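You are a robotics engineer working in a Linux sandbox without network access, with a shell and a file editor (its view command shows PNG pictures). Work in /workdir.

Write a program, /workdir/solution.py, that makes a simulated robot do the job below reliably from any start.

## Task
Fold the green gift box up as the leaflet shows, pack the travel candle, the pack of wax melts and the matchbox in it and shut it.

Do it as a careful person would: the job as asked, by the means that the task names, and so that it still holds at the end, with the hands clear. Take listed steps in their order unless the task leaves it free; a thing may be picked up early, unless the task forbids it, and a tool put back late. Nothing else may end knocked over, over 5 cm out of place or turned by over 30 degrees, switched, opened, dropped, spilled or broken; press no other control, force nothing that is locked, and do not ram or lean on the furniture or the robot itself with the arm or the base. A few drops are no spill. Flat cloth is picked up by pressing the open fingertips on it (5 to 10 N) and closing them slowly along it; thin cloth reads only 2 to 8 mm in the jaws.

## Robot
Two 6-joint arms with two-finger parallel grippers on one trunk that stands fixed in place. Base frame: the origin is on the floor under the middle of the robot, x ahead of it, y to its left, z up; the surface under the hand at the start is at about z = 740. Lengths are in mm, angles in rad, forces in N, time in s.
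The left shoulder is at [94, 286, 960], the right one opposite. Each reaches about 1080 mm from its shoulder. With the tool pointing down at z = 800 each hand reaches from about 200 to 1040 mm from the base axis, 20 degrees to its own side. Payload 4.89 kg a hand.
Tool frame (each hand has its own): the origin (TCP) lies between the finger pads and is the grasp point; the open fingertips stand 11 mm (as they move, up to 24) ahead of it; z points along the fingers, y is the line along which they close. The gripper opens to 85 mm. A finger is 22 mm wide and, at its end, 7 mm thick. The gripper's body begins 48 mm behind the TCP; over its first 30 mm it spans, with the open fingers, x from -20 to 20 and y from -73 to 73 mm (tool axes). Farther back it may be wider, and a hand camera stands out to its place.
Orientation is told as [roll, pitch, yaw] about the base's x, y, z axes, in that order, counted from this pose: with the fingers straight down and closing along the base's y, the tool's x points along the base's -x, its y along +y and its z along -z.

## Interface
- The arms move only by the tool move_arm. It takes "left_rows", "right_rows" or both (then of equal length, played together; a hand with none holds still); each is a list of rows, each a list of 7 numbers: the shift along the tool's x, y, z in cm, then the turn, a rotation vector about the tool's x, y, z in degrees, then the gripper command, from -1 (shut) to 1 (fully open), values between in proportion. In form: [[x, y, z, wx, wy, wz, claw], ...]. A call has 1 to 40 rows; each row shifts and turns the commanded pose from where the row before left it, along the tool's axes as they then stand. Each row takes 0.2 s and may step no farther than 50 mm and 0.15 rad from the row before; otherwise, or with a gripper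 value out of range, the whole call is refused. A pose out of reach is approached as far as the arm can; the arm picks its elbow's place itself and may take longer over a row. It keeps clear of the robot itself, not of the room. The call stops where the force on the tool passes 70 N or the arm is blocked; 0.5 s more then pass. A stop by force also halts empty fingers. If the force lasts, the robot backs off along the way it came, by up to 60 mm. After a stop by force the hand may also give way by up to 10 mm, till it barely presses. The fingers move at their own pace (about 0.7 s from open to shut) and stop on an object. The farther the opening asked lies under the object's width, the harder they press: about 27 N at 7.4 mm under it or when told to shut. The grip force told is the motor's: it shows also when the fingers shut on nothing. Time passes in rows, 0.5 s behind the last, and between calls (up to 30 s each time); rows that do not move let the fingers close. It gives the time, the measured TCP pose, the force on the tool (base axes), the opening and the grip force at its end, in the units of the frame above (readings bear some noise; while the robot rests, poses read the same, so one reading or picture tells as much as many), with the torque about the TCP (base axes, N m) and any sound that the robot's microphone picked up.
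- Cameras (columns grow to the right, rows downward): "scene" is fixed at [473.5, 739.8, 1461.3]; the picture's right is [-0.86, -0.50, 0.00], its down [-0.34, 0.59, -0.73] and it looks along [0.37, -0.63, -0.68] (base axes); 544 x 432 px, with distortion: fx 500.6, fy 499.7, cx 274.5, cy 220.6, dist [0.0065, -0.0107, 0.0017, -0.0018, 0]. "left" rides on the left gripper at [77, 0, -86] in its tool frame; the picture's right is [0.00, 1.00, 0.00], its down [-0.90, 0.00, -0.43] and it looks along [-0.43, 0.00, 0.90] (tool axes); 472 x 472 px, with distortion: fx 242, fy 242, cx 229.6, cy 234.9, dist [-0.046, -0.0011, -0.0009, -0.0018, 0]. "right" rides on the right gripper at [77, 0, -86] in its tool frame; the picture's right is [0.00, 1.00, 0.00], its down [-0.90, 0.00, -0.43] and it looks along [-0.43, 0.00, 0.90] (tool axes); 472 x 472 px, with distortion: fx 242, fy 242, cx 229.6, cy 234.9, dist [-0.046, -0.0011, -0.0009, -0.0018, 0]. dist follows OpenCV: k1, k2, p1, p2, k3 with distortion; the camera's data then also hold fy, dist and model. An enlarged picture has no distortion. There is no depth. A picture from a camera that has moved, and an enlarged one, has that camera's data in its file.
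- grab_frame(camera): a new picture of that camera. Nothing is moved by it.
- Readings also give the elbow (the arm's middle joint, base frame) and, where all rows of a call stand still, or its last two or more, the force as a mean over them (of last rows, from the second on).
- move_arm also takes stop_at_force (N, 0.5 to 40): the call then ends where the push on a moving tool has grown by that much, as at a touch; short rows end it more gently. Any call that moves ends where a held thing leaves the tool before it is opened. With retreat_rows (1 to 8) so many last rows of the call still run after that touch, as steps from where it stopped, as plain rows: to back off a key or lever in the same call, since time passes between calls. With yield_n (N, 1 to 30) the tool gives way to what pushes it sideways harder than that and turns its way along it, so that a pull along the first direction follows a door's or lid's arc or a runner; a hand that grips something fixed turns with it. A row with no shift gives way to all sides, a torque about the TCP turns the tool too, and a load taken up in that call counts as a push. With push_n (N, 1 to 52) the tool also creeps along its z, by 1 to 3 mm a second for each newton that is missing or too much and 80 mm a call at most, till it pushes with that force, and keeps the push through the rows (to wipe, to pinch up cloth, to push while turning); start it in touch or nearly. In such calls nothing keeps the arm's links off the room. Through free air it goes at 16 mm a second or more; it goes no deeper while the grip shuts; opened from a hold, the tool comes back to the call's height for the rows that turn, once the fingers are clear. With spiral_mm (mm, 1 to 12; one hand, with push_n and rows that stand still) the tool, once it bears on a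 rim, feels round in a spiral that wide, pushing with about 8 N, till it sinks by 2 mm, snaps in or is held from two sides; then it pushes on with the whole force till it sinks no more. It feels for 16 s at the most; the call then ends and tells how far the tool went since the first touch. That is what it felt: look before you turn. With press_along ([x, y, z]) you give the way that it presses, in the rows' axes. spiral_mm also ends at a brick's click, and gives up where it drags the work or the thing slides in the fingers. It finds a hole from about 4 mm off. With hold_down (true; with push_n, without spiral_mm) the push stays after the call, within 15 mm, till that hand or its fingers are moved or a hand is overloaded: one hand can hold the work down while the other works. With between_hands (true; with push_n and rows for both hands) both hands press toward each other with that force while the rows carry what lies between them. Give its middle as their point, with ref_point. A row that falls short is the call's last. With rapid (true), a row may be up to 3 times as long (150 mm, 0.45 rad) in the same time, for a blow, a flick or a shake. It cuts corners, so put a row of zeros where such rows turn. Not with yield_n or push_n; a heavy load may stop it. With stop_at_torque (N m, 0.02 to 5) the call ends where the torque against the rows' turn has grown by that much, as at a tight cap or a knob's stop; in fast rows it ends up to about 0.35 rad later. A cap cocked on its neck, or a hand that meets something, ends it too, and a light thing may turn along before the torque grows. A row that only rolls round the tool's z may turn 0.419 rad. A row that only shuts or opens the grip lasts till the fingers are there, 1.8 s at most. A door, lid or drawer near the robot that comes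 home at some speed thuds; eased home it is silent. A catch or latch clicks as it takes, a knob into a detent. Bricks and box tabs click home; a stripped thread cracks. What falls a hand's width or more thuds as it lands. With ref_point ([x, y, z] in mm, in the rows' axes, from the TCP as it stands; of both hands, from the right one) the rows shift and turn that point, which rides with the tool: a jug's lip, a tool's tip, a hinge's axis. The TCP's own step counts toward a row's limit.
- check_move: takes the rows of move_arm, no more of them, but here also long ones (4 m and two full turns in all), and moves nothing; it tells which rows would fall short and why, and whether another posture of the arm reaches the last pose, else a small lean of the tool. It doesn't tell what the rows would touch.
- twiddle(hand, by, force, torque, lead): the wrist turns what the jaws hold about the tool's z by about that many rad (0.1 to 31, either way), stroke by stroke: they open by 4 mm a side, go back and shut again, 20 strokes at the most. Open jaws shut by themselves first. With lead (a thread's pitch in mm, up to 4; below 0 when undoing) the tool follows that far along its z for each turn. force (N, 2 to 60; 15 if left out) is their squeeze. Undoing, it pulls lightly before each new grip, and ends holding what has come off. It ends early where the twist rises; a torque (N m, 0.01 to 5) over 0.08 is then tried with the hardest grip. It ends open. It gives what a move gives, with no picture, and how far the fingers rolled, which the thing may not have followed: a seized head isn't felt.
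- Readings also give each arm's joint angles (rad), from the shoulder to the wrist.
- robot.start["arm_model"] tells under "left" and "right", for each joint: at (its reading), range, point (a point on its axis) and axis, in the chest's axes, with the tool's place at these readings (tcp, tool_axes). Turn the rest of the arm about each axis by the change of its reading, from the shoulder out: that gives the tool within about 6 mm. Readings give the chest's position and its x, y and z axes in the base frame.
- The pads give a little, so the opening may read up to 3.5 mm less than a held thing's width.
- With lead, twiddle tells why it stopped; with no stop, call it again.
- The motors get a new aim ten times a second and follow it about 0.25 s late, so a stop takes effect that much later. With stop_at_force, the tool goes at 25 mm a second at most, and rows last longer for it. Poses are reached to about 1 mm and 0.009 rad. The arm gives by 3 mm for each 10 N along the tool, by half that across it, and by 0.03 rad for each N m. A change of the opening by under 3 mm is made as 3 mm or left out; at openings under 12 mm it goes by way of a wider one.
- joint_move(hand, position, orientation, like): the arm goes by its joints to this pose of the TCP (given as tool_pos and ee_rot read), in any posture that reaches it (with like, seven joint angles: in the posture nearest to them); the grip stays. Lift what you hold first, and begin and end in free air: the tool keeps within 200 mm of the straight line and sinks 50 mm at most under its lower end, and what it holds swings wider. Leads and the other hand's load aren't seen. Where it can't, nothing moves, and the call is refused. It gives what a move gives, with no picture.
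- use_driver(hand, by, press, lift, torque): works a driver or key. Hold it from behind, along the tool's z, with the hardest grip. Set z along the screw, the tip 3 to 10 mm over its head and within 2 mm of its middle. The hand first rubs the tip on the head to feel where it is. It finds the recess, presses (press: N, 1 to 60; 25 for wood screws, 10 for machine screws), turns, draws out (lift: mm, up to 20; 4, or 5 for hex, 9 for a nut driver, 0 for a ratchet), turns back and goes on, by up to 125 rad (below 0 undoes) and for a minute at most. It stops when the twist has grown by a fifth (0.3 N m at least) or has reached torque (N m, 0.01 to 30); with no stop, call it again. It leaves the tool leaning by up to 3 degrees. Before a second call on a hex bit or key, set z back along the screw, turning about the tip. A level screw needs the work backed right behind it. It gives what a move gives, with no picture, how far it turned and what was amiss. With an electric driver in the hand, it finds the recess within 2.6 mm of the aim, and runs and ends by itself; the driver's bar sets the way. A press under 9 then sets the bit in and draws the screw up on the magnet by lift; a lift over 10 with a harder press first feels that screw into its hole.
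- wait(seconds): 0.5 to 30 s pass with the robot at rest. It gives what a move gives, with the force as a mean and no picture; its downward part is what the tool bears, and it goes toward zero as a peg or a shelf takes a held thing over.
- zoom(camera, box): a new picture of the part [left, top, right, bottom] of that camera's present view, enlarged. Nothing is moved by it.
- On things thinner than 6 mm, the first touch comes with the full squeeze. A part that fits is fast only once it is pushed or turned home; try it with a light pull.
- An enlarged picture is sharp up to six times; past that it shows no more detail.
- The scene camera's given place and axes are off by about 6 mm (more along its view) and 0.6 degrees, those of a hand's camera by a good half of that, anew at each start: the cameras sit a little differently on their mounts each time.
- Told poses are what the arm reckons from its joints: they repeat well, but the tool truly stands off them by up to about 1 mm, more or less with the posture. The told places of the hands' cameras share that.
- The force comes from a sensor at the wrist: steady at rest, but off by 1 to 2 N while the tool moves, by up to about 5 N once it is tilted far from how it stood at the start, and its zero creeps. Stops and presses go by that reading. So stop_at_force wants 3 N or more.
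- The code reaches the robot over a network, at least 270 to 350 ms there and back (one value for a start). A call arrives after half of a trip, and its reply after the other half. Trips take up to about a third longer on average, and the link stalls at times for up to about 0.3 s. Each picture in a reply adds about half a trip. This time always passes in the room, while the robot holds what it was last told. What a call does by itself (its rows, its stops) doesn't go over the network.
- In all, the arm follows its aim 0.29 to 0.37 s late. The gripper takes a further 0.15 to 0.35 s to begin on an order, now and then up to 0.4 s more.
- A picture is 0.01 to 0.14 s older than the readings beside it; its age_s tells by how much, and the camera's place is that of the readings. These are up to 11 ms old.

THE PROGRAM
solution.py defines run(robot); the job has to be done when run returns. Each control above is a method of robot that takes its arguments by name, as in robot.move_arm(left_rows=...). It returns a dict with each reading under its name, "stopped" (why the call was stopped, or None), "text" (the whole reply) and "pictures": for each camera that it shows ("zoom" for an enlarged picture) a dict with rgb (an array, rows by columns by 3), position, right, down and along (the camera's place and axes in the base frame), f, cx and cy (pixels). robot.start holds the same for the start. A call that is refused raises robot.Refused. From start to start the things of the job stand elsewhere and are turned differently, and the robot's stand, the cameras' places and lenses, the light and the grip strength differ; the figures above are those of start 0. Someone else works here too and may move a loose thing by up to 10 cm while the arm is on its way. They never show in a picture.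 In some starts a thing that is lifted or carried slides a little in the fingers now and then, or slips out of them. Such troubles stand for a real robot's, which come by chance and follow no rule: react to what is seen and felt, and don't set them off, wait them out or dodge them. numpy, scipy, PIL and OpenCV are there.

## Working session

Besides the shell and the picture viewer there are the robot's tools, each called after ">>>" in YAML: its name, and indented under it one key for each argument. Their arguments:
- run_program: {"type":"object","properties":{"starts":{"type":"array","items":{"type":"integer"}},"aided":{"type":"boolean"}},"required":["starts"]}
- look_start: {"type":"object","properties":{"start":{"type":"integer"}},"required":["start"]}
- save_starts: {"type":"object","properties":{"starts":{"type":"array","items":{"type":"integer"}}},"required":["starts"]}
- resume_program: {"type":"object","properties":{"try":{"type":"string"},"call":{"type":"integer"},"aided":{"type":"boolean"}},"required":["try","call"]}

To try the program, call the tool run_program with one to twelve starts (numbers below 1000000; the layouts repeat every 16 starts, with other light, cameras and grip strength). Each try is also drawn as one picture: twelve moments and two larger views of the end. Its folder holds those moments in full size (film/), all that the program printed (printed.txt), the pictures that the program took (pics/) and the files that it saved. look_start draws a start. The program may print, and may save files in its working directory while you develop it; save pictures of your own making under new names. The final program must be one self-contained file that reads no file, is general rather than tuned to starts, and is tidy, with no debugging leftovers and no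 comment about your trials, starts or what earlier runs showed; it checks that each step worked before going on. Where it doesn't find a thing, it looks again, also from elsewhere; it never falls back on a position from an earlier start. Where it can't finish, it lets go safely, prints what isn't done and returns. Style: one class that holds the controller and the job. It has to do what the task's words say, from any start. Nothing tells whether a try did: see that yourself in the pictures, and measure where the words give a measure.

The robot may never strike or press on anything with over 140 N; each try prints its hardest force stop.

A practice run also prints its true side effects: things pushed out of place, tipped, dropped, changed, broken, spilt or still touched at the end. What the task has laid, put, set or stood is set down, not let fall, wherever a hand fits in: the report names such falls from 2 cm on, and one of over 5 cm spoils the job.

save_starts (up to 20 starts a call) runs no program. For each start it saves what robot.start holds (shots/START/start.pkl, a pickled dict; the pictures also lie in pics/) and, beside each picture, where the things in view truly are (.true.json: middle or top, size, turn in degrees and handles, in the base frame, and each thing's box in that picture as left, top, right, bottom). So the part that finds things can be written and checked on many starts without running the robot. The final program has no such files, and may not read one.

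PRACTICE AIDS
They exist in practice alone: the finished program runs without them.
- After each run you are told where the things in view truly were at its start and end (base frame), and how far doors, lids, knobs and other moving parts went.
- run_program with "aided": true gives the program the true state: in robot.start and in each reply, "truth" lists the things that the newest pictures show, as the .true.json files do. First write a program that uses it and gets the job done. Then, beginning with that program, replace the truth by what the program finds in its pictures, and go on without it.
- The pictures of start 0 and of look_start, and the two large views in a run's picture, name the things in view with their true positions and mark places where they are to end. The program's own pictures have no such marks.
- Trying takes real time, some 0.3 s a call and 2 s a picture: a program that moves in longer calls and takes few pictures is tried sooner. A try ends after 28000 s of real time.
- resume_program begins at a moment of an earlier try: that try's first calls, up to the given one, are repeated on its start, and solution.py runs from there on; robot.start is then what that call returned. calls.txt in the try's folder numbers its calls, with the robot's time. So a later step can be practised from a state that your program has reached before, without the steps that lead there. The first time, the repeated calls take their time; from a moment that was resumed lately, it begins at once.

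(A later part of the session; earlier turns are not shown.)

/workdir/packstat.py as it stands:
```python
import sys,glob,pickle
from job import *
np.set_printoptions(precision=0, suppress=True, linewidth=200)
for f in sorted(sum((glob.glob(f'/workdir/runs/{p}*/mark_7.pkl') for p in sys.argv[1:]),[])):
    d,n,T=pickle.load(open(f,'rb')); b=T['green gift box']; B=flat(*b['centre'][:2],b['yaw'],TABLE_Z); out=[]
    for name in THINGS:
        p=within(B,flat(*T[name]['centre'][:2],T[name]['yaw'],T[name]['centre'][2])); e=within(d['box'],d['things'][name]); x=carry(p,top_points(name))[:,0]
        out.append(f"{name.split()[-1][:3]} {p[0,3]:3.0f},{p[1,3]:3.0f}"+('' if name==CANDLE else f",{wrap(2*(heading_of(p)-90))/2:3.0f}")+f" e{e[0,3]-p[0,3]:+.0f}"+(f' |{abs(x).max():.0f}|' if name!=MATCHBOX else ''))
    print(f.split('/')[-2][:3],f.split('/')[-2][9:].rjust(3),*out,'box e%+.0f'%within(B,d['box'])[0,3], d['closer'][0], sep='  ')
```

```bash
cd /workdir && cat parts/g_fold.py parts/z_run.py
```

```text
    # ------------------------------------------------------------------ folding

    def steer(self, hand, grip, path):
        """A path of the box's frame in the base frame, for a hand that now holds the box as `grip` means it to."""
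        return [self.box @ pose @ within(self.box @ grip, self.aim[hand]) for pose in path]

    def holds(self, hand, low=0.7, high=3.5):
        return low < self.now[hand + "_opening"] < high

    def grip_card(self, hand, grip, opening=30.0, back=55.0, low=0.7, high=3.5):
        """Takes hold of a panel; the shut jaws must read between `low` and `high`."""
        self.travel(hand, backed(self.box @ grip, back), opening, then=[self.box @ grip])
        if self.go(hand, self.box @ grip, step=5, stop_at_force=8):
            self.set_jaw(hand, 0)
            if self.holds(hand, low, high):
                self.busy.add(hand)
                return True
        self.withdraw(hand, back, opening=opening)
        return False

    def hold(self, hand, grip, **options):
        """Takes hold of the standing box, looking for it anew after a miss."""
        for _ in range(3):
            if self.grip_card(hand, grip, **options):
                return
            self.locate_box((hand, (0.5 * SIDE[hand], -0.4, 1)), creases=("lid" if self.packed else "back",))
        raise RuntimeError(f"the {hand} hand does not get hold of the box")

    def pin(self, hand, pose, newtons):
        """Comes down on the card with shut fingertips and keeps it pressed."""
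        self.travel(hand, shifted(self.box @ pose, 30 * UP), 0, then=[self.box @ pose])
        self.go(hand, self.box @ pose)
        self.press(hand, newtons, hold_down=True)
        self.busy.add(hand)

    def drag(self, goal, slack):
        """Slides the blank under two open fingertips, stroke by stroke, till it is within `slack` (x, y, heading) of
        the goal. The fingertips slip a little, so each stroke is made longer by what the last one fell short."""
        middle, gains = flat(0, BALANCE_Y), vec(0.85, 0.85)
        for _ in range(14):
            start = self.box @ middle
            error = within(goal @ middle, start)
            if (abs(vec(*error[:2, 3], heading_of(error))) < slack).all():
                return
            share = min(1, 150 / (gap(start, goal @ middle) + 1), 65 / (abs(heading_of(error)) + 1))
            shift, angle = (goal @ middle - start)[:3, 3] * share / gains[0], -heading_of(error) * share / gains[1]
            for part in (1, 0.5, 0.25):
                stops = [shifted(start @ flat(0, 0, angle * s), shift * s) for s in np.linspace(0, part, 7)]
                hand, path = self.best_stroke(stops)
                if hand:
                    break
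            else:
                raise RuntimeError("the blank is out of reach")
            self.travel(hand, backed(path[0], 40), 85, then=path)
            self.go(hand, path[0])
            self.press(hand, 8)
            self.press(hand, 8, *(shifted(pose, (self.aim[hand] - path[0])[2, 3] * UP) for pose in path[1:]), step=10, twist=0.07)
            self.withdraw(hand, 45)
            self.box = shifted(start @ flat(0, 0, angle * part * gains[1]), shift * part * gains[0]) @ np.linalg.inv(middle)
            self.locate_box((hand, UP))
            asked = part * vec(np.linalg.norm(shift), abs(angle))
            done = vec(gap(start, self.box @ middle), abs(heading_of(within(start, self.box))))
            gains = np.where(asked > (40, 15), np.clip(done / (asked + 1e-6), 0.6, 1), gains)
        raise RuntimeError("the blank cannot be slid to its place")

    def best_stroke(self, stops):
        """The hand and the path that take the blank's middle through these poses. Fingertips that only twist on the
        spot would slip, so they press where the card travels far."""
        twist, strokes = np.linalg.norm(turn_between(stops[0], stops[-1])), []
        for (x, y), heading in itertools.product(((0, 0), (153, -BALANCE_Y), (-153, -BALANCE_Y), (0, 145)), range(0, 360, 20)):
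            path = np.array(stops) @ flat(x, y, heading) @ tool((0, 0, 6), -UP, Y, 85)
            slip = max(0, 180 * twist - gap(path[0], path[-1])) / (180 * twist + 5)
            if min(carry(within(self.table, pose), [(0, 45, 0), (0, -45, 0)])[:, 1].min() for pose in path) > 15:
                strokes += [(abs(solve_arm(hand, path[0])[0] - self.joints(hand)) @ LEVERS + 8000 * slip + 2 * np.hypot(x, y),
                             hand, path) for hand in HANDS if reachable(hand, path)]
        for _, hand, path in sorted(strokes, key=lambda stroke: stroke[0]):
            if self.ease(np.eye(4), [{hand: np.array([backed(path[0], 40), *path])}]) > 10:
                return hand, path
        return None, None

    def take_blank(self):
        """Slides the blank till its front wall overhangs the table's edge, and takes hold of that wall."""
        holder, helper = self.holder, OTHER[self.holder]
        for _ in range(4):
            self.clear_ground()
            *turning, edge = self.drag_stops()
            for stop in turning:
                self.drag(stop, (35, 35, 15))
            self.drag(edge, (20, 7, 3.5))
            if not self.calibrated:
                # The flat blank, seen from several sides, shows how the cameras truly sit on their mounts.
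                self.locate_box(*((hand, way, camera) for hand in HANDS for way, camera in (
                    ((0.4 * SIDE[hand], 0, 1), X), ((0.8 * SIDE[hand], -0.6, 1), -Y), ((0, -0.2, 1), -X))),
                    creases=("front",))
                self.calibrated = True
            self.pin(helper, table_pin(helper, "floor"), 12)
            self.locate_box((holder, (0.6 * SIDE[holder], -0.5, 1)), creases=("front",))
            error = within(edge, self.box)
            held = abs(error[1, 3]) < 12 and abs(error[0, 3]) < 35 and self.grip_card(holder, front_grip(holder, 30), 70, 45)
            self.withdraw(helper, 0, 30)
            if held:
                self.go(holder, *moved(self.box, [front_grip(holder, 40), shifted(front_grip(holder, 50), UP)]))
                self.angles["front"] = 50
                return
        raise RuntimeError("the front wall cannot be gripped")

    def slide_to(self, hand, stage, then=(), shapes=None):
        """The hand that holds the box takes it to the place of a stage. The other arm first clears the way for this,
        for the hand's poses `then`, and for the card, whose points are `shapes`."""
        place, shapes = self.places[stage], card_points(self.angles) if shapes is None else shapes
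        for bulge in (0, 30, 60, 90):
            # A straight way may pass too close to the shoulder.
            stops = [shifted(blend(self.box, place, share), bulge * sin(180 * share) * self.table[:3, 1])
                     for share in np.linspace(0, 1, 7)]
            path = [stop @ within(self.box, self.aim[hand]) for stop in stops]
            if reachable(hand, path[1:-1]):
                break
        card = np.vstack([carry(stop, shapes[::4]) for stop in stops[::2]])
        self.make_way(OTHER[hand], np.vstack([swept(hand, path + moved(place, then)), as_balls(card, 15)]))
        self.go(hand, *path[1:], step=12, twist=0.06)
        self.note_box(place)

    def raise_walls(self):
        """Folds the back and the front wall far beyond upright, so that they spring back to about upright."""
        holder, helper = self.holder, OTHER[self.holder]
        self.slide_to(holder, "tipping", tipping_path(holder))
        self.locate_box((helper, (0.6 * SIDE[helper], 0.2, 1)))
        self.pin(helper, table_pin(helper, "tuck"), 20)
        path = self.steer(holder, tipping_path(holder)[0], tipping_path(holder))
        lowering = [shifted(front_grip(holder, 90 - tipped, tipped), (1 + 3 * sin(tipped)) * UP) for tipped in range(80, -1, -10)]
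        grip = within(self.box @ tipping_path(holder)[0], self.aim[holder])
        self.go(holder, *path, step=15)
        self.wait(20)
        self.go(holder, *path[:7:-1], self.box @ lowering[0] @ grip, step=15)
        self.withdraw(helper, 0, 30)
        lying, shapes = self.box, []
        for tipped in (0, 40, 80):
            self.box, self.angles = lying @ hinge((0, HALF_Y, 0), -X, tipped), {"front": 90 - tipped, "back": 66 + tipped / 6}
            shapes.append(carry(within(lying, self.box), card_points(self.angles)))
        self.make_way(helper, as_balls(carry(lying, np.vstack(shapes)[::4]), 25))
        self.box = lying
        self.slide_to(holder, "ears", lowering, np.vstack(shapes))
        self.go(holder, *(self.box @ pose @ grip for pose in lowering), step=15)
        standing = self.aim[holder]
        self.go(holder, shifted(standing, -9 * UP), step=1, stop_at_force=4)
        self.go(holder, shifted(standing, max(-6, self.pose(holder)[2, 3] - standing[2, 3] + 0.3) * UP), None)
        if not self.holds(holder):
            raise RuntimeError("the blank has slipped from the hand")
        self.angles = {"front": 90, "back": 66, "lid": -0.5}
        self.locate_box((helper, (0.9 * SIDE[helper], -0.2, 1)), (helper, (0.5 * SIDE[helper], 0.4, 1)), creases=("back",))
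        if self.angles["back"] < 45:
            raise RuntimeError("the back wall does not stay up")
        self.set_front_wall(holder, helper)

    def set_front_wall(self, holder, helper):
        """The helper keeps the lid back meanwhile, or the holder's wrist would catch on the lid's wing."""
        leaning = moved(self.box, leaning_path(helper))
        self.travel(helper, leaning[0], 0, then=leaning)
        self.go(helper, *leaning[1:], step=12)
        self.busy.add(helper)
        path = self.steer(holder, front_grip(holder), [front_grip(holder, angle) for angle in np.linspace(90, 142, 8)])
        self.go(holder, *path, step=15)
        self.wait(20)
        self.go(holder, *path[::-1], step=15)
        self.go(helper, *leaning[::-1], step=15)
        self.withdraw(helper, 30)

    def sweep(self, hand, path, back, away, seconds):
        """Folds a flap along the path with shut fingertips, lets the crease set, and backs off."""
        path = moved(self.box, path)
        self.travel(hand, path[0], 0, then=path)
        self.go(hand, *path[1:], step=12)
        self.wait(seconds)
        self.go(hand, *path[:-back:-1], step=15)
        self.go(hand, shifted(self.aim[hand], self.box[:3, :3] @ away))
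        self.settle(hand)

    def fold_ears(self):
        for hand in (OTHER[self.holder], self.holder):
            if hand in self.busy:
                self.hold(OTHER[hand], front_grip(OTHER[hand]))
                self.withdraw(hand, opening=30)
            ears = [f"{hand} {wall} ear" for wall in ("back", "front")]
            for attempt in range(4):
                flat_ears = [ear for ear in ears if self.angles.get(ear, 0) < 55]
                if not flat_ears:
                    break
                if attempt == 3:
                    raise RuntimeError(f"the {flat_ears[0]} does not stay in")
                for ear in flat_ears:
                    self.sweep(hand, ear_path(hand, ear.split()[1]), 8, (SIDE[hand] * 40, 0, 55), 12)
                    self.angles[ear] = 90
                self.locate_box((hand, (0.7 * SIDE[hand], -0.2, 1)), creases=("back", hand + " wing", *ears))

    def raise_side_wall(self, hand, grip, swing):
        """The other hand, which holds the box by `grip`, tilts it till this hand can get under the side wall."""
        holder, side, outer = OTHER[hand], SIDE[hand], hand + " outer"
        motions = tilting_motions(hand, swing)
        for _ in range(3):
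            path = self.steer(holder, grip, [grip] + [motion @ grip for motion in motions[1:]])
            card = np.vstack([carry(self.box @ motion, card_points(self.angles)[::4]) for motion in motions])
            self.make_way(hand, np.vstack([swept(holder, path), as_balls(card, 15)]))
            self.go(holder, *path[1:], step=15)
            self.wait(8)
            self.go(holder, *path[::-1], step=15)
            self.angles[outer] = 25
            self.locate_box((hand, (0.9 * side, -0.7, 0.8)), creases=(outer, "back"))
            if self.angles[outer] > 15:
                break
        else:
            raise RuntimeError(f"the {outer} wall does not come off the table")
        path, (ready, opening) = moved(self.box, side_wall_path(hand)), moved(self.box, rolling_path(hand))[0]
        self.travel(hand, shifted(path[0], 25 * UP), 0, then=path)
        self.go(hand, *path, step=12)
        self.wait(8)
        self.go(hand, path[-2], shifted(path[-3], 25 * side * self.box[:3, 0]), ready, step=15)
        self.set_jaw(hand, opening)
        self.angles[outer] = 50
        self.busy.add(hand)

    def roll_inner_wall(self, hand):
        """Rolls the inner wall over the ears, and pinches it against the outer wall, where its tabs catch."""
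        path = moved(self.box, rolling_path(hand))
        self.go(hand, *path[1:7], None, None, step=8, twist=0.07)
        self.go(hand, *path[7:], None, None, step=8, twist=0.07)
        for attempt in range(4):
            for pose, opening in moved(self.box, pinching_path(hand))[2 * (attempt > 0):]:
                self.go(hand, (shifted(pose, -attempt * UP), opening), None, None, step=8)
            self.set_jaw(hand, 0)
            if self.now[hand + "_opening"] < 8.5:
                break
        if not self.holds(hand, 4.8, 8.5):
            raise RuntimeError(f"the {hand} inner wall has not rolled over")
        self.angles.update({name: angle for name, angle in OPEN_BOX.items() if not name.startswith(OTHER[hand])})

    def fold_side_walls(self):
        first, second = self.holder, OTHER[self.holder]
        self.clicks = 0
        self.slide_to(second, "first wall")
        self.raise_side_wall(first, front_grip(second), self.swing)
        # While the first inner wall rolls over, the back wall must stand upright for its ear to fit under it.
        self.withdraw(second, opening=30)
        self.angles["front"] = 85
        for _ in range(3):
            self.locate_box((second, (SIDE[second], 0, 0.9)), creases=("back", "front", first + " outer"))
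            if self.grip_card(second, ear_grip(second, self.angles["back"]), 34, 50):
                break
        else:
            raise RuntimeError("the back wall cannot be held")
        path = [ear_grip(second, angle) for angle in np.linspace(self.angles["back"], 88, 6)]
        self.go(second, *moved(self.box, path), None, None, step=8)
        self.roll_inner_wall(first)
        self.withdraw(first, 45, opening=26)
        self.hold(first, wall_grip(first), low=3, high=9)
        self.withdraw(second, 50, opening=30)
        self.slide_to(first, "second wall")
        self.raise_side_wall(second, wall_grip(first), 0)
        self.roll_inner_wall(second)
        self.withdraw(second, opening=26)
        self.slide_to(first, "packing")
        self.withdraw(first, opening=26)

    def lock_walls(self):
        """Presses each rim harder and harder, till the two tabs of each inner wall have clicked into the floor."""
        first, second = self.holder, OTHER[self.holder]
        for attempt in range(3):
            self.locate_box((first if attempt else second, (0, -0.6, 1)), creases=("lid", "left rim", "right rim"))
            if self.clicks >= 4 or attempt == 2:
                break
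            heights = [self.press_rim(hand, range(9, 19 + 6 * attempt, 3)) for hand in (second, first) if self.clicks < 4]
        if self.clicks < 4 and max(np.abs(heights)) > 3:
            raise RuntimeError("a side wall does not lock")
        self.angles.update({"front": 89, "left rim": 90, "right rim": 90})

    def press_rim(self, hand, forces):
        """Returns how much higher than on a finished wall the fingertips ended."""
        rim, clicks = self.box @ rim_press(hand), self.clicks
        self.travel(hand, shifted(rim, 25 * UP), 0, then=[rim])
        self.go(hand, shifted(rim, 4 * UP))
        for newtons in forces:
            self.press(hand, newtons, *[None] * 6)
            if self.clicks >= min(4, clicks + 2):
                break
        height = (self.pose(hand) - rim)[2, 3]
        self.withdraw(hand, 45)
        return height

    # ------------------------------------------------------------------ shutting

    def fold_wings(self):
        for hand in (OTHER[self.closer], self.closer):
            wing, side = hand + " wing", SIDE[hand]
            off = within(self.places["closing"], self.box)
            if hand == self.closer and (np.hypot(*off[:2, 3]) > 20 or abs(heading_of(off)) > 8):
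                self.slide_to(hand, "closing")
                self.locate_box((OTHER[hand], (-0.35 * side, -0.5, 1)), creases=("lid",))
            self.hold(OTHER[hand], backed(wall_grip(OTHER[hand]), 12), low=3, high=9)
            if hand in self.busy:
                self.withdraw(hand, opening=24)
            for seconds in (10, 20, 30):
                self.sweep(hand, wing_path(hand), 8, (side * 60, -50, 50), seconds)
                self.angles[wing] = 90
                self.locate_box((hand, (0.35 * side, -0.5, 1)), creases=(wing, "lid", "tuck"))
                if self.angles[wing] > 85:
                    break
            if self.angles[wing] < 78:
                raise RuntimeError(f"the lid's {wing} does not stay folded")

    def fold_tuck(self):
        hand = self.closer
        for seconds in (8, 20, 30):
            path = moved(self.box, tuck_path(hand, self.angles.get("lid", 0), self.angles.get("tuck", 0)))
            self.travel(hand, backed(path[0], 50), 50, then=path)
            self.go(hand, path[0])
            self.set_jaw(hand, 4.5)
            self.go(hand, *path[1:], step=12, twist=0.08)
            self.wait(seconds)
            self.go(hand, *(self.box @ tuck_fork(hand, *angles) for angles in ((-15, 75), (-3, 60), (8, 52))), step=12, twist=0.08)
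            self.withdraw(hand, 50, opening=25)
            self.angles.update(lid=0, tuck=50)
            self.locate_box((hand, (SIDE[hand], -0.2, 0.7)), creases=("lid", "tuck"))
            if self.angles["tuck"] > 44:
                break
        if self.angles["tuck"] < 36:
            raise RuntimeError("the tuck flap does not stay folded")

    def shut_lid(self):
        hand, holder = self.closer, OTHER[self.closer]
        self.withdraw(holder, opening=24)
        rim = self.box @ rim_hold(holder)
        self.travel(holder, shifted(rim, 35 * UP), 0, then=[rim])
        self.go(holder, shifted(rim, 5 * UP))
        self.go(holder, shifted(rim, -5 * UP), step=2, stop_at_force=4)
        self.press(holder, 18, hold_down=True)
        self.busy.add(holder)
        for attempt in range(3):
            path = lid_path(hand)
            if self.angles["lid"] > 58:
                # The tuck flap is in, and the lid only needs another push.
                path = [shifted(path[-3], 30 * UP)] + path[-3:]
            else:
                if attempt:
                    self.fold_tuck()
                path = curling_path(hand, self.angles["lid"], self.angles["tuck"]) + path
            path = moved(self.box, path)
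            self.travel(hand, path[0], KNEE, then=path)
            if self.go(hand, *path[1:], step=5, twist=0.06, stop_at_force=12):
                self.press(hand, 8 + 4 * attempt, *[None] * 8)
            self.withdraw(hand, 0, 60)
            self.wait(8)
            self.angles.update(lid=90, tuck=90)
            self.locate_box((hand, (SIDE[hand], -0.2, 0.6)), creases=("lid", "tuck"))
            if self.angles["lid"] > 86:
                return self.withdraw(holder, 30, 30)
        raise RuntimeError("the lid does not stay shut")

    # ------------------------------------------------------------------ the job

    def steps(self):
        return [("find the blank and the things", self.survey), ("take up the blank", self.take_blank),
                ("raise the front and back walls", self.raise_walls), ("fold the ears in", self.fold_ears),
                ("raise the side walls and roll the inner walls in", self.fold_side_walls), ("lock the side walls", self.lock_walls),
                ("pack the things", self.pack_things), ("fold the lid's wings", self.fold_wings),
                ("fold the tuck flap", self.fold_tuck), ("shut the lid", self.shut_lid)]

    def stand_clear(self):
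        """Sets down what is still carried, lets go of the box and lifts the hands away."""
        for hand in HANDS:
            try:
                if self.load[hand]:
                    self.go(hand, shifted(self.aim[hand], (TABLE_Z - self.aim[hand][2, 3]) * UP), step=4, stop_at_force=4)
                    self.let_go(hand, min(85, self.jaw[hand] + 12))
                elif hand in self.busy or self.aim[hand][2, 3] < TABLE_Z + 100:
                    self.withdraw(hand, 50, 15, max(self.jaw[hand], 26))
                if self.box is not None:
                    self.make_way(hand, as_balls(carry(self.box, card_points(self.angles))[::4], 100))
            except (RuntimeError, self.robot.Refused) as trouble:
                print(f"The {hand} hand is not clear: {trouble}.")

    def run(self):
        steps = self.steps()
        try:
            while steps:
                steps[0][1]()
                steps.pop(0)
            print("The box is folded, packed and shut.")
        except (RuntimeError, self.robot.Refused) as trouble:
            print(f"Stopped, as {trouble}. Not done: {'; '.join(what for what, _ in steps)}.")
        self.stand_clear()


def run(robot):
    GiftBoxJob(robot).run()
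```

```bash
cd /workdir && ls runs | sed 's/_start.*//' | sort | uniq -c | tail -25; python3 packstat.py 048 053 057 063
```

```text
      1 038
      1 039
      4 040
      1 041
      1 042
      8 043
      1 044
     10 045
      1 046
      1 047
     12 048
     12 049
      1 050
      1 051
     12 052
     12 053
     12 054
      1 055
      4 057
      1 058
      1 059
      1 060
      1 061
      1 062
      6 063
048  128  can  44, 14 e-2 |72|  mel -54,  7, -2 e-1 |75|  mat  -4,-13, -1 e-0  box e-1  l
048  129  can  47, 17 e-1 |75|  mel -55,  5,  4 e-1 |77|  mat  -3, -9,  0 e-0  box e+1  l
048  130  can  46, 13 e-2 |74|  mel -54,  7, -8 e-1 |79|  mat  -4,-14,  0 e+0  box e-0  l
048  131  can  44, 16 e+0 |72|  mel -52, 10, -3 e+0 |74|  mat  -5,-12,  0 e-1  box e-0  l
048  132  can  47, 16 e-0 |75|  mel -48,  7,  0 e+0 |68|  mat -44,  8,  0 e-4  box e+3  l
048  135  can  44, 12 e+0 |72|  mel -58,  8, -9 e+0 |83|  mat  -8,-13,  1 e+1  box e-1  l
048  137  can  45, 15 e-1 |73|  mel -54,  4,  0 e-1 |74|  mat  -5,-11,  0 e+0  box e-1  l
048  139  can  44, 14 e-0 |72|  mel -52,  3,  3 e-1 |74|  mat  -2,-13,  0 e-1  box e+1  l
048  141  can  44, 16 e+0 |72|  mel -51, 12,  0 e-1 |71|  mat  -3,-14,  0 e-1  box e+1  r
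048  142  can  44, 15 e+0 |72|  mel -52,  3,  3 e-0 |74|  mat  -4,-14,  1 e-0  box e+0  r
048  143  can  48, 16 e+0 |76|  mel -52,  7, -7 e-1 |76|  mat  -6, -6,  1 e-1  box e+1  l
053  220  can  45, 14 e+0 |73|  mel -51,  3,  4 e-0 |73|  mat  -9,  2,  1 e-1  box e-1  l
053  300  can  45, 15 e-1 |73|  mel -52,  7, -2 e-0 |73|  mat  -6,-12,  0 e-1  box e+1  l
053  301  can  44, 15 e+0 |72|  mel -52,  4,  2 e-1 |74|  mat  -8,-14,  0 e-1  box e-1  r
053  302  can  44, 14 e-0 |72|  mel -52,  6,  2 e+0 |73|  mat  -8,-14,  0 e+0  box e+0  r
053  303  can  44, 14 e+0 |72|  mel -54,  8, -5 e-0 |77|  mat  -8,-13,  0 e+1  box e-0  l
053  304  can  44, 13 e-1 |72|  mel -56,  6, -5 e-1 |79|  mat  -8,-14,  0 e-0  box e+0  l
053  305  can  44, 15 e-0 |72|  mel -52,  6, -2 e-0 |73|  mat  -8,-13,  0 e-0  box e+1  l
053  306  can  45, 13 e-0 |73|  mel -52,  5,  3 e-0 |74|  mat  -8,-10, -1 e-0  box e-0  l
053  307  can  43, 13 e-0 |71|  mel -52,  6,  1 e-1 |73|  mat -10,-14, -1 e-0  box e-0  l
053  308  can  47, 16 e-0 |75|  mel -53,  7, -1 e-1 |74|  mat  -4,-12,  0 e-0  box e+1  l
053  309  can  45, 15 e+1 |73|  mel -54,  8, -5 e+1 |77|  mat  -6,-13,  0 e+0  box e+1  l
053  310  can  47, 16 e-1 |75|  mel -53,  9, -6 e-1 |77|  mat  -5,-14,  0 e-1  box e+2  l
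057  403  can  44, 13 e-0 |72|  mel -52,  6,  0 e+1 |72|  mat  -8,-14,  0 e-1  box e-0  l
057  404  can  47, 16 e-1 |75|  mel -54,  6, -1 e-1 |75|  mat  -5,-14,  0 e-1  box e+1  l
057  405  can  45, 17 e-0 |73|  mel -52,  8, -2 e-1 |73|  mat  -6,-14,  0 e-0  box e+1  l
057  415  can  46, 19 e-0 |74|  mel -55, 15, -4 e-1 |78|  mat  -8, -6,  0 e-1  box e-0  l
063  301  can  46, 16 e-0 |74|  mel -51,  4,  0 e-1 |71|  mat  -3,-16,  0 e-1  box e-0  r
063  404  can  51, 15 e-1 |79|  mel -52,  2, 12 e-1 |79|  mat  -9, 21, -1 e-1  box e+0  l
063  405  can  47, 16 e-0 |75|  mel -50, 10, -5 e-0 |73|  mat  -3,-16,  0 e-0  box e+1  l
063  408  can  46, 14 e-1 |74|  mel -51,  9, -8 e-1 |76|  mat  -5,-12,  0 e-1  box e+0  l
063  421  can  47, 16 e+0 |75|  mel -51,  6, -3 e-1 |73|  mat  -3,-17, -2 e+0  box e-0  l
063  430  can  45, 15 e+1 |73|  mel -51,  6, -1 e+0 |71|  mat  -6,-16,  0 e+0  box e-1  r
```

```bash
cd /workdir && cat parts/c_move.py
```

```text
class GiftBoxJob:
    """A step that fails for good raises RuntimeError."""

    def __init__(self, robot):
        self.robot = robot
        self.now = robot.start
        self.aim = {hand: self.pose(hand) for hand in HANDS}
        self.jaw = {hand: min(85.0, self.now[hand + "_opening"]) for hand in HANDS}
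        self.busy, self.yielding = set(), set()
        self.load = dict.fromkeys(HANDS)
        self.clicks = 0
        self.mount = {camera: np.eye(4) for camera in ("scene", *HANDS)}
        self.calibrated = False
        self.first_pictures = robot.start["pictures"]
        self.on_hand = {hand: within(self.pose(hand), camera_pose(self.first_pictures[hand])) for hand in HANDS}
        # Until the table is seen, all that lies ahead at its height counts as solid.
        self.table, self.ends, self.clutter = flat(300, 0, -90, TABLE_Z), vec(-700, 700), None
        self.box, self.angles = None, {}
        self.things, self.packed, self.snags = {}, [], 0
        self.places, self.holder, self.closer, self.swing = {}, None, None, None

    # ------------------------------------------------------------------ moving

    def pose(self, hand):
        axes = Rotation.from_euler("xyz", self.now[hand + "_ee_rot"]).as_matrix() @ TOOL_DOWN
        return rigid(self.now[hand + "_tool_pos"], axes)

    def joints(self, hand):
        return np.delete(self.now[hand + "_joint angles"], 2)

    def arm(self, hand):
        return place_arm(hand, self.joints(hand), self.jaw[hand])[1]

    def go(self, hand, *path, step=30.0, twist=0.12, **options):
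        """Moves through poses or (pose, opening) pairs; None stands still for a row.
        Returns whether the end was reached without a touch or the loss of the load."""
        goals, pose, opening = [], self.aim[hand], self.jaw[hand]
        for entry in path:
            goal, width = entry if isinstance(entry, tuple) else (entry, opening)
            goal = pose if goal is None else goal
            need = max(gap(pose, goal) / step, np.linalg.norm(turn_between(pose, goal)) / twist)
            count = max(1, int(np.ceil(need - 1e-6)))
            goals += [(blend(pose, goal, k / count), opening + (width - opening) * k / count) for k in range(1, count + 1)]
            pose, opening = goal, width
        if hand not in self.yielding:
            self.make_way(OTHER[hand], swept(hand, [pose for pose, _ in goals[::-2]]))
        for first in range(0, len(goals), 40):
            stopped, row = self.send(hand, goals[first:first + 40], options)
            if not stopped:
                continue
            if "left the tool" in stopped and self.load[hand]:
                print(f"The {self.load[hand]} has slipped from the {hand} hand.")
                return False
            if "left the tool" in stopped:
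                # Card that only slides off the pads stops the move, too.
                return self.go(hand, *goals[first + row - 1:], step=step * 1.05, twist=twist * 1.05, **options)
            if "stop_at_force" in options:
                return False
            raise RuntimeError(f"the {hand} hand was {stopped}")
        return True

    def send(self, hand, goals, options):
        """Plays up to 40 rows and keeps track of the commanded pose. Returns why and in which row it stopped."""
        poses = [self.aim[hand]] + [pose for pose, _ in goals]
        rows = [[*map(float, within(a, b)[:3, 3] / 10), *map(float, np.degrees(turn_between(a, b))),
                 float(np.clip(opening / 42.5 - 1, -1, 1))] for a, (b, opening) in zip(poses, goals)]
        self.take_reply(self.robot.move_arm(**{hand + "_rows": rows}, **options))
        stopped, at, row = self.now["stopped"], self.pose(hand), len(goals)
        self.aim[hand] = poses[-1]
        if stopped:
            named = re.search(r"row (\d+)", stopped)
            row = min(int(named.group(1)), row) if named else 1
            a, line = poses[row - 1], poses[row][:3, 3] - poses[row - 1][:3, 3]
            on_line = "row's line" in stopped and line @ line > 0.01
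            self.aim[hand] = shifted(a, line * ((at - a)[:3, 3] @ line) / (line @ line)) if on_line else at
        elif hand + " hand out of reach" in self.now["text"]:
            self.aim[hand] = at
        elif "push_n" in options:
            self.aim[hand] = rigid(at[:3, 3] - 5 * UP, poses[-1][:3, :3])
        self.jaw[hand] = goals[row - 1][1]
        return stopped, row

    def take_reply(self, reply):
        self.now = reply
        self.clicks += sum(sounds.count("click") for sounds in re.findall(r"heard:(.*)", reply["text"]))

    def settle(self, hand):
        """In free air, the commanded pose is the measured one."""
        at = self.pose(hand)
        self.aim[hand] = blend(self.aim[hand], at, 1.0 if gap(at, self.aim[hand]) > 1.6 else 0.3)

    def set_jaw(self, hand, opening):
        self.go(hand, (None, opening), None, None)

    def withdraw(self, hand, by=55.0, up=0.0, opening=None):
        if opening is not None:
            self.set_jaw(hand, opening)
        self.go(hand, shifted(backed(self.aim[hand], by), up * UP))
        self.settle(hand)
        self.busy.discard(hand)

    def press(self, hand, newtons, *path, **options):
        """Presses down on what lies under the fingertips, along a path if one is given."""
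        down = self.aim[hand][:3, :3].T @ -UP
        return self.go(hand, *(path or [None] * 5), push_n=newtons, press_along=down.tolist(), **options)

    def wait(self, seconds):
        self.take_reply(self.robot.wait(seconds=seconds))

    def room(self, balls, near=()):
        """For each posture, the arm's least distance to the furniture, the robot's beam and the points `near`."""
        radius, index = balls[..., 3], np.arange(balls.shape[1])
        x, y, z = np.moveaxis(carry(np.linalg.inv(self.table), balls[..., :3]), -1, 0)
        inside = np.minimum(x - self.ends[0], self.ends[1] - x)
        apart = [np.linalg.norm(np.maximum(0, [-inside, -y, z]), axis=0) + 25 * (radius < 20),
                 np.linalg.norm(np.maximum(0, np.dstack([x - self.ends[0], y, z]) - COUNTER), axis=2),
                 np.where(index >= FIRST_WRIST_BALL, np.hypot(*np.maximum(0, [balls[..., 0] - 175, balls[..., 2] - 798])), np.inf),
                 np.where(index >= FIRST_HAND_BALL, inside + 60, np.inf)]
        if self.clutter is not None:
            apart.append(np.hypot(self.clutter.query(np.dstack([x, y]))[0], np.maximum(0, z - 290)))
        if len(near):
            apart.append(cKDTree(near).query(balls[..., :3], distance_upper_bound=200)[0] - 25 * (index < FIRST_HAND_BALL))
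        return (np.min(apart, axis=0) - radius).min(1)

    def loose_points(self, without=None, card=None):
        """Points on the things that lie about and on the card, which is where it is now unless its points are given."""
        if card is None:
            card = np.zeros((0, 3)) if self.box is None else carry(self.box, card_points(self.angles))
        return np.vstack([card] + [carry(pose, top_points(name)) for name, pose in self.things.items() if name != without])

    def route(self, hand, goal, opening, beside, margin=22):
        """Postures that lead to the goal clear of everything, `beside` being the other arm; or None."""
        def ways_out(pose):
            inward = unit(ARM_BASE * (1, -SIDE[hand], 0) - pose[:3, 3] * (1, 1, 0))
            poses = [shifted(backed(pose, back), up * UP + pull * inward) for back, up, pull in (
                (0, 0, 0), (60, 0, 0), (0, 60, 0), (0, 140, 0), (0, 230, 0), (60, 100, 0), (0, 70, 70), (0, 170, 130))]
            if self.load[hand]:
                poses += [shifted(pose, frame[:3, :3] @ (aside, 0, up)) for aside in (-280, -180, 180, 280)
                          for frame, up in ((self.table, 20), (self.table, 55), (self.box, 55))]
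            joints = solve_arm(hand, poses)
            return joints[~np.isnan(joints[:, 0])]

        def postures(corners):
            return np.vstack([corners[:1]] + [np.linspace(a, b, int(abs(b - a) @ LEVERS / 25) + 2)[1:]
                                              for a, b in zip(corners, corners[1:])])

        def effort(corners):
            travelled = (abs(np.diff(corners, axis=0)) @ LEVERS).sum()
            if not self.load[hand]:
                return travelled
            # A load is carried low and over the table.
            _, depth, height = carry(np.linalg.inv(self.table), place_arm(hand, postures(corners)[::3])[0][:, :3, 3]).T
            return travelled + 6 * height.max() + 30 * max(0, 55 - depth.min())

        def is_clear(joints):
            poses, balls = place_arm(hand, joints, max(opening, self.jaw[hand]))
            if self.load[hand]:
                balls = np.hstack([balls, np.c_[poses[:, :3] @ (0, 0, 24, 1), np.full(len(poses), 38)][:, None]])
            room = self.room(balls, near)
            gone = np.r_[0, np.cumsum(np.linalg.norm(np.diff(balls[:, FIRST_HAND_BALL:, :3], axis=0), axis=2).max(1))]

            def enough(room):
                return (room > np.minimum(margin, np.minimum(room[0] + gone / 5, room[-1] + (gone[-1] - gone) / 5)) - 4).all()
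            return enough(room) and (beside is None or enough(room_between(balls, beside)))

        start, end, near = self.joints(hand), solve_arm(hand, goal)[0], self.loose_points(self.load[hand])
        pairs = list(itertools.product([start, *ways_out(self.aim[hand])[1:]], ways_out(goal)))
        random = np.random.default_rng(0)
        detours = [(a, (a + b) / 2 + random.normal(0, 0.35, 6) * (1, 1, 1, 1, 0.6, 0.3), b)
                   for a, b in (pairs[k] for k in random.integers(len(pairs), size=250))]
        for choices in (pairs, [way for way in detours if ((way[1] > JOINT_LOW) & (way[1] < JOINT_HIGH)).all()]):
            for corners in sorted((np.array([start, *via, end]) for via in choices), key=effort):
                if is_clear(postures(corners)):
                    return [postures(leg) for leg in zip(corners, corners[1:]) if abs(leg[1] - leg[0]).max() > 0.01]
        return None

    def travel(self, hand, goal, opening=None, then=()):
        """Goes to a pose by a clear way. An idle other arm first makes way for this and for the poses `then`."""
        opening = self.jaw[hand] if opening is None else opening
        other, ahead = OTHER[hand], solve_arm(hand, poses_of([goal, *then]))
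        if np.isnan(ahead).any():
            raise RuntimeError(f"the {hand} hand cannot reach its work")
        if hand not in self.busy:
            self.settle(hand)
        if other not in self.busy:
            legs = self.route(hand, goal, opening, None) or []
            self.make_way(other, place_arm(hand, np.vstack([ahead] + [leg[::3] for leg in legs]))[1])
        if room_between(place_arm(hand, ahead[0], opening)[1], self.arm(other))[0] < -15:
            raise RuntimeError(f"the {other} arm is in the way")
        legs = self.route(hand, goal, opening, self.arm(other))
        if legs is None and len(then):
            legs = self.route(hand, goal, opening, self.arm(other), 8)
        if legs is None:
            raise RuntimeError(f"the {hand} hand has no clear way")
        return self.follow(hand, legs, goal, opening)

    def follow(self, hand, legs, goal, opening):
        path, step = [], 30 if self.load[hand] else 45
        for leg in legs:
            poses = place_arm(hand, leg)[0]
            rows = np.cumsum([0] + [max(gap(a, b) / step, np.linalg.norm(turn_between(a, b)) / 0.13)
                                    for a, b in zip(poses, poses[1:])])
            marks = np.interp(np.linspace(0, rows[-1], int(rows[-1] * 1.05) + 2)[1:], rows, np.arange(len(leg)))
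            path += [*place_arm(hand, leg[0] + np.outer(marks / (len(leg) - 1), leg[-1] - leg[0]))[0], None]
        path = path[:-2] + [goal, goal]
        path = path[:len(path) // 2] + [(pose, opening) for pose in path[len(path) // 2:]]
        arrived = self.go(hand, *path, step=step, twist=0.13)
        if arrived and gap(self.pose(hand), goal) > 12:
            raise RuntimeError(f"the {hand} hand did not arrive")
        self.settle(hand)
        if arrived and gap(self.aim[hand], goal) > 1.5:
            return self.go(hand, goal)
        return arrived

    def make_way(self, hand, balls):
        """Moves an idle arm out of the way of the other arm's coming postures."""
        if hand in self.busy or not len(balls) or room_between(self.arm(hand), balls)[0] > 15:
            return
        spots = itertools.product(np.arange(self.ends[0] + 180, self.ends[1], 70), (-220, -140, -60, 40, 160, 280), (200, 300, 420))
        joints = solve_arm(hand, [tool(spot, -UP, ARM_BASE * (1, -SIDE[hand], 1) - spot) for spot in carry(self.table, list(spots))])
        joints = joints[joints[:, 2] > 0.5]
        rests, arms = place_arm(hand, joints)
        near, beside = self.loose_points(), self.arm(OTHER[hand])
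        for margin in (70, 25):
            roomy = (k for k in np.argsort(abs(joints - self.joints(hand)) @ LEVERS) if min(
                room_between(arms[[k]], balls), room_between(arms[[k]], beside), self.room(arms[[k]], near) + 30) > margin)
            for k in itertools.islice(roomy, 0, 24, 3):
                legs = self.route(hand, rests[k], self.jaw[hand], beside)
                if legs is not None:
                    self.yielding.add(hand)
                    self.follow(hand, legs, rests[k], self.jaw[hand])
                    self.yielding.clear()
                    return
```

```bash
cd /workdir && cmp job.py solution.py
```

```text
(no output)
```

>>> run_program:
  starts: [500,501,502,503,504,505,506,507,508,509,510,511]

```text
start 500: the program ran to its end; ended at 961 s after 332 calls; force stops 0; side effects: none; picture: runs/064_start500/film.png
truly, at the start (base frame, mm): green gift box middle [759.0, 210.0, 741.0], turned -83.0 degrees; travel candle middle [677.0, 501.0, 753.0], turned 105.0 degrees; green gift box inside top [763.0, 210.0, 742.0], turned -83.0 degrees; pack of wax melts middle [948.0, -70.0, 749.0], turned 45.0 degrees; matchbox middle [711.0, -110.0, 748.0], turned 26.0 degrees; green gift box right front ear middle [691.0, 89.0, 741.0], turned to -0.0 degrees (shut 90.0, open 0.0); green gift box right inner wall middle [781.0, 26.0, 741.0], turned to 0.0 degrees (shut 90.0, open 0.0); green gift box right wall top middle [778.0, 58.0, 741.0], turned to 0.0 degrees (shut 90.0, open 0.0); green gift box right outer wall middle [774.0, 90.0, 741.0], turned to -0.0 degrees (shut 90.0, open 0.0); green gift box left front ear middle [664.0, 311.0, 741.0], turned to -0.0 degrees (shut 90.0, open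 0.0); green gift box front wall middle [676.0, 200.0, 741.0], turned to 0.0 degrees (shut 90.0, open 0.0); green gift box right back ear middle [854.0, 109.0, 741.0], turned to 0.0 degrees (shut 90.0, open 0.0); green gift box left wall top middle [740.0, 362.0, 741.0], turned to 0.0 degrees (shut 90.0, open 0.0); green gift box left outer wall middle [744.0, 330.0, 741.0], turned to -0.0 degrees (shut 90.0, open 0.0); green gift box left inner wall middle [736.0, 393.0, 741.0], turned to 0.0 degrees (shut 90.0, open 0.0); green gift box back wall middle [842.0, 220.0, 741.0], turned to -0.0 degrees (shut 90.0, open 0.0)
truly, at the end (base frame, mm): green gift box middle [694.0, 214.0, 741.0], turned -89.0 degrees; travel candle middle [709.0, 168.0, 755.0], turned 76.0 degrees; green gift box inside top [698.0, 214.0, 742.0], turned -89.0 degrees; matchbox middle [678.0, 219.0, 750.0], turned 2.0 degrees; green gift box right wall top middle [696.0, 125.0, 801.0], turned to 88.9 degrees (shut 90.0, open 0.0); green gift box right front ear middle [666.0, 125.0, 770.0], turned to 89.7 degrees (shut 90.0, open 0.0); green gift box right outer wall middle [696.0, 123.0, 771.0], turned to 89.6 degrees (shut 90.0, open 0.0); green gift box right lid wing middle [695.0, 132.0, 777.0], turned to 91.2 degrees (shut 90.0, open 0.0); green gift box right inner wall middle [696.0, 127.0, 772.0], turned to 91.4 degrees (shut 90.0, open 0.0); green gift box right back ear middle [725.0, 126.0, 769.0], turned to 89.9 degrees (shut 90.0, open 0.0); green gift box lid middle [694.0, 214.0, 799.0], turned to 91.1 degrees (shut 90.0, open 0.0); green gift box front wall middle [640.0, 213.0, 771.0], turned to 89.4 degrees (shut 90.0, open 0.0); green gift box tuck flap middle [642.0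, 213.0, 770.0], turned to 88.5 degrees (shut 90.0, open 0.0); green gift box back wall middle [747.0, 215.0, 771.0], turned to 91.0 degrees (shut 90.0, open 0.0); green gift box left wall top middle [692.0, 303.0, 801.0], turned to 89.4 degrees (shut 90.0, open 0.0); green gift box left back ear middle [722.0, 303.0, 769.0], turned to 89.5 degrees (shut 90.0, open 0.0)
truly, parts that move: green gift box right front ear turns from 90 (shut) to 0 (open) degrees: -0 at the start, -4 to 156.1 on the way, 89.7 at the end; green gift box right inner wall turns from 90 (shut) to 0 (open) degrees: 0 at the start, 0 to 106.7 on the way, 91.4 at the end; green gift box right wall top turns from 90 (shut) to 0 (open) degrees: 0 at the start, 0 to 102.6 on the way, 88.9 at the end; green gift box right outer wall turns from 90 (shut) to 0 (open) degrees: -0 at the start, -0 to 90.5 on the way, 89.6 at the end; green gift box left front ear turns from 90 (shut) to 0 (open) degrees: -0 at the start, -1.3 to 155.3 on the way, 89.5 at the end; green gift box front wall turns from 90 (shut) to 0 (open) degrees: 0 at the start, -15.7 to 141.2 on the way, 89.4 at the end; green gift box right back ear turns from 90 (shut) to 0 (open) degrees: 0 at the start, -0.5 to 162.2 on the way, 89.9 at the end; green gift box left wall top turns from 90 (shut) to 0 (open) degrees: 0 at the start, 0 to 101.9 on the way, 89.4 at the end
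The box is folded, packed and shut.

start 501: the program ran to its end; ended at 974 s after 339 calls; force stops 0; side effects: none; picture: runs/064_start501/film.png
truly, at the start (base frame, mm): green gift box middle [749.0, 281.0, 741.0], turned -94.0 degrees; travel candle middle [907.0, 508.0, 753.0], turned 93.0 degrees; green gift box inside top [753.0, 280.0, 742.0], turned -94.0 degrees; pack of wax melts middle [716.0, -69.0, 749.0], turned -159.0 degrees; matchbox middle [705.0, -183.0, 748.0], turned 72.0 degrees; green gift box right inner wall middle [736.0, 96.0, 741.0], turned to 0.0 degrees (shut 90.0, open 0.0); green gift box right front ear middle [660.0, 175.0, 741.0], turned to -0.0 degrees (shut 90.0, open 0.0); green gift box right wall top middle [739.0, 128.0, 741.0], turned to 0.0 degrees (shut 90.0, open 0.0); green gift box left front ear middle [675.0, 398.0, 741.0], turned to -0.0 degrees (shut 90.0, open 0.0); green gift box right outer wall middle [741.0, 160.0, 741.0], turned to -0.0 degrees (shut 90.0, open 0.0); green gift box left inner wall middle [761.0, 465.0, 741.0], turned to 0.0 degrees (shut 90.0, open 0.0); green gift box left wall top middle [759.0, 434.0, 741.0], turned to 0.0 degrees (shut 90.0, open 0.0); green gift box left outer wall middle [757.0, 401.0, 741.0], turned to -0.0 degrees (shut 90.0, open 0.0); green gift box front wall middle [666.0, 286.0, 741.0], turned to 0.0 degrees (shut 90.0, open 0.0); green gift box right back ear middle [823.0, 164.0, 741.0], turned to 0.0 degrees (shut 90.0, open 0.0); green gift box left back ear middle [838.0, 387.0, 741.0], turned to 0.0 degrees (shut 90.0, open 0.0)
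truly, at the end (base frame, mm): green gift box middle [694.0, 212.0, 741.0], turned -90.0 degrees; travel candle middle [710.0, 166.0, 755.0], turned 87.0 degrees; green gift box inside top [698.0, 212.0, 742.0], turned -90.0 degrees; pack of wax melts middle [700.0, 264.0, 751.0], turned 177.0 degrees; green gift box right wall top middle [694.0, 123.0, 801.0], turned to 88.8 degrees (shut 90.0, open 0.0); green gift box right front ear middle [664.0, 123.0, 770.0], turned to 89.9 degrees (shut 90.0, open 0.0); green gift box right outer wall middle [694.0, 121.0, 771.0], turned to 89.6 degrees (shut 90.0, open 0.0); green gift box right lid wing middle [694.0, 129.0, 777.0], turned to 91.0 degrees (shut 90.0, open 0.0); green gift box right inner wall middle [694.0, 125.0, 772.0], turned to 91.5 degrees (shut 90.0, open 0.0); green gift box right back ear middle [724.0, 123.0, 769.0], turned to 89.9 degrees (shut 90.0, open 0.0); green gift box lid middle [694.0, 212.0, 799.0], turned to 91.0 degrees (shut 90.0, open 0.0); green gift box front wall middle [640.0, 211.0, 771.0], turned to 89.3 degrees (shut 90.0, open 0.0); green gift box tuck flap middle [642.0, 211.0, 770.0], turned to 88.6 degrees (shut 90.0, open 0.0); green gift box left wall top middle [694.0, 300.0, 801.0], turned to 88.9 degrees (shut 90.0, open 0.0); green gift box back wall middle [747.0, 212.0, 771.0], turned to 91.1 degrees (shut 90.0, open 0.0); green gift box left back ear middle [723.0, 300.0, 769.0], turned to 89.5 degrees (shut 90.0, open 0.0)
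truly, parts that move: green gift box right inner wall turns from 90 (shut) to 0 (open) degrees: 0 at the start, 0 to 105.2 on the way, 91.5 at the end; green gift box right front ear turns from 90 (shut) to 0 (open) degrees: -0 at the start, -3.9 to 156 on the way, 89.9 at the end; green gift box right wall top turns from 90 (shut) to 0 (open) degrees: 0 at the start, 0 to 102.6 on the way, 88.8 at the end; green gift box left front ear turns from 90 (shut) to 0 (open) degrees: -0 at the start, -1.3 to 156.8 on the way, 89.5 at the end; green gift box right outer wall turns from 90 (shut) to 0 (open) degrees: -0 at the start, -0.3 to 90.5 on the way, 89.6 at the end; green gift box left inner wall turns from 90 (shut) to 0 (open) degrees: 0 at the start, 0 to 96.6 on the way, 91.2 at the end; green gift box left wall top turns from 90 (shut) to 0 (open) degrees: 0 at the start, 0 to 99.3 on the way, 88.9 at the end; green gift box left outer wall turns from 90 (shut) to 0 (open) degrees: -0 at the start, -0.9 to 90.5 on the way, 89.6 at the end
The box is folded, packed and shut.

start 502: the program ran to its end; ended at 972 s after 334 calls; force stops 0; side effects: none; picture: runs/064_start502/film.png
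truly, at the start (base frame, mm): green gift box middle [744.0, 217.0, 741.0], turned -105.0 degrees; travel candle middle [986.0, 442.0, 753.0], turned -69.0 degrees; green gift box inside top [748.0, 216.0, 742.0], turned -105.0 degrees; pack of wax melts middle [1007.0, -22.0, 749.0], turned 54.0 degrees; matchbox middle [962.0, -208.0, 748.0], turned 145.0 degrees; green gift box right inner wall middle [698.0, 38.0, 741.0], turned to 0.0 degrees (shut 90.0, open 0.0); green gift box left front ear middle [693.0, 346.0, 741.0], turned to -0.0 degrees (shut 90.0, open 0.0); green gift box right wall top middle [706.0, 69.0, 741.0], turned to 0.0 degrees (shut 90.0, open 0.0); green gift box front wall middle [664.0, 238.0, 741.0], turned to 0.0 degrees (shut 90.0, open 0.0); green gift box right outer wall middle [714.0, 100.0, 741.0], turned to -0.0 degrees (shut 90.0, open 0.0); green gift box left outer wall middle [775.0, 334.0, 741.0], turned to -0.0 degrees (shut 90.0, open 0.0); green gift box left wall top middle [783.0, 365.0, 741.0], turned to 0.0 degrees (shut 90.0, open 0.0); green gift box right back ear middle [795.0, 88.0, 741.0], turned to 0.0 degrees (shut 90.0, open 0.0); green gift box left inner wall middle [791.0, 396.0, 741.0], turned to 0.0 degrees (shut 90.0, open 0.0); green gift box right front ear middle [637.0, 129.0, 741.0], turned to -0.0 degrees (shut 90.0, open 0.0); green gift box right lid wing middle [880.0, 73.0, 741.0], turned to 0.0 degrees (shut 90.0, open 0.0)
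truly, at the end (base frame, mm): green gift box middle [746.0, 127.0, 741.0], turned -90.0 degrees; travel candle middle [761.0, 81.0, 755.0], turned -103.0 degrees; green gift box inside top [750.0, 127.0, 742.0], turned -90.0 degrees; matchbox middle [731.0, 131.0, 750.0], turned 180.0 degrees; green gift box right wall top middle [747.0, 39.0, 801.0], turned to 89.8 degrees (shut 90.0, open 0.0); green gift box right front ear middle [716.0, 39.0, 770.0], turned to 89.8 degrees (shut 90.0, open 0.0); green gift box right outer wall middle [747.0, 36.0, 771.0], turned to 89.6 degrees (shut 90.0, open 0.0); green gift box right lid wing middle [746.0, 46.0, 777.0], turned to 91.9 degrees (shut 90.0, open 0.0); green gift box right inner wall middle [747.0, 41.0, 772.0], turned to 90.5 degrees (shut 90.0, open 0.0); green gift box right back ear middle [776.0, 39.0, 769.0], turned to 90.0 degrees (shut 90.0, open 0.0); green gift box lid middle [746.0, 127.0, 799.0], turned to 91.0 degrees (shut 90.0, open 0.0); green gift box front wall middle [692.0, 127.0, 771.0], turned to 89.3 degrees (shut 90.0, open 0.0); green gift box tuck flap middle [694.0, 127.0, 770.0], turned to 88.6 degrees (shut 90.0, open 0.0); green gift box back wall middle [799.0, 128.0, 771.0], turned to 91.1 degrees (shut 90.0, open 0.0); green gift box left wall top middle [746.0, 216.0, 801.0], turned to 88.1 degrees (shut 90.0, open 0.0); green gift box left lid wing middle [745.0, 209.0, 777.0], turned to 92.1 degrees (shut 90.0, open 0.0)
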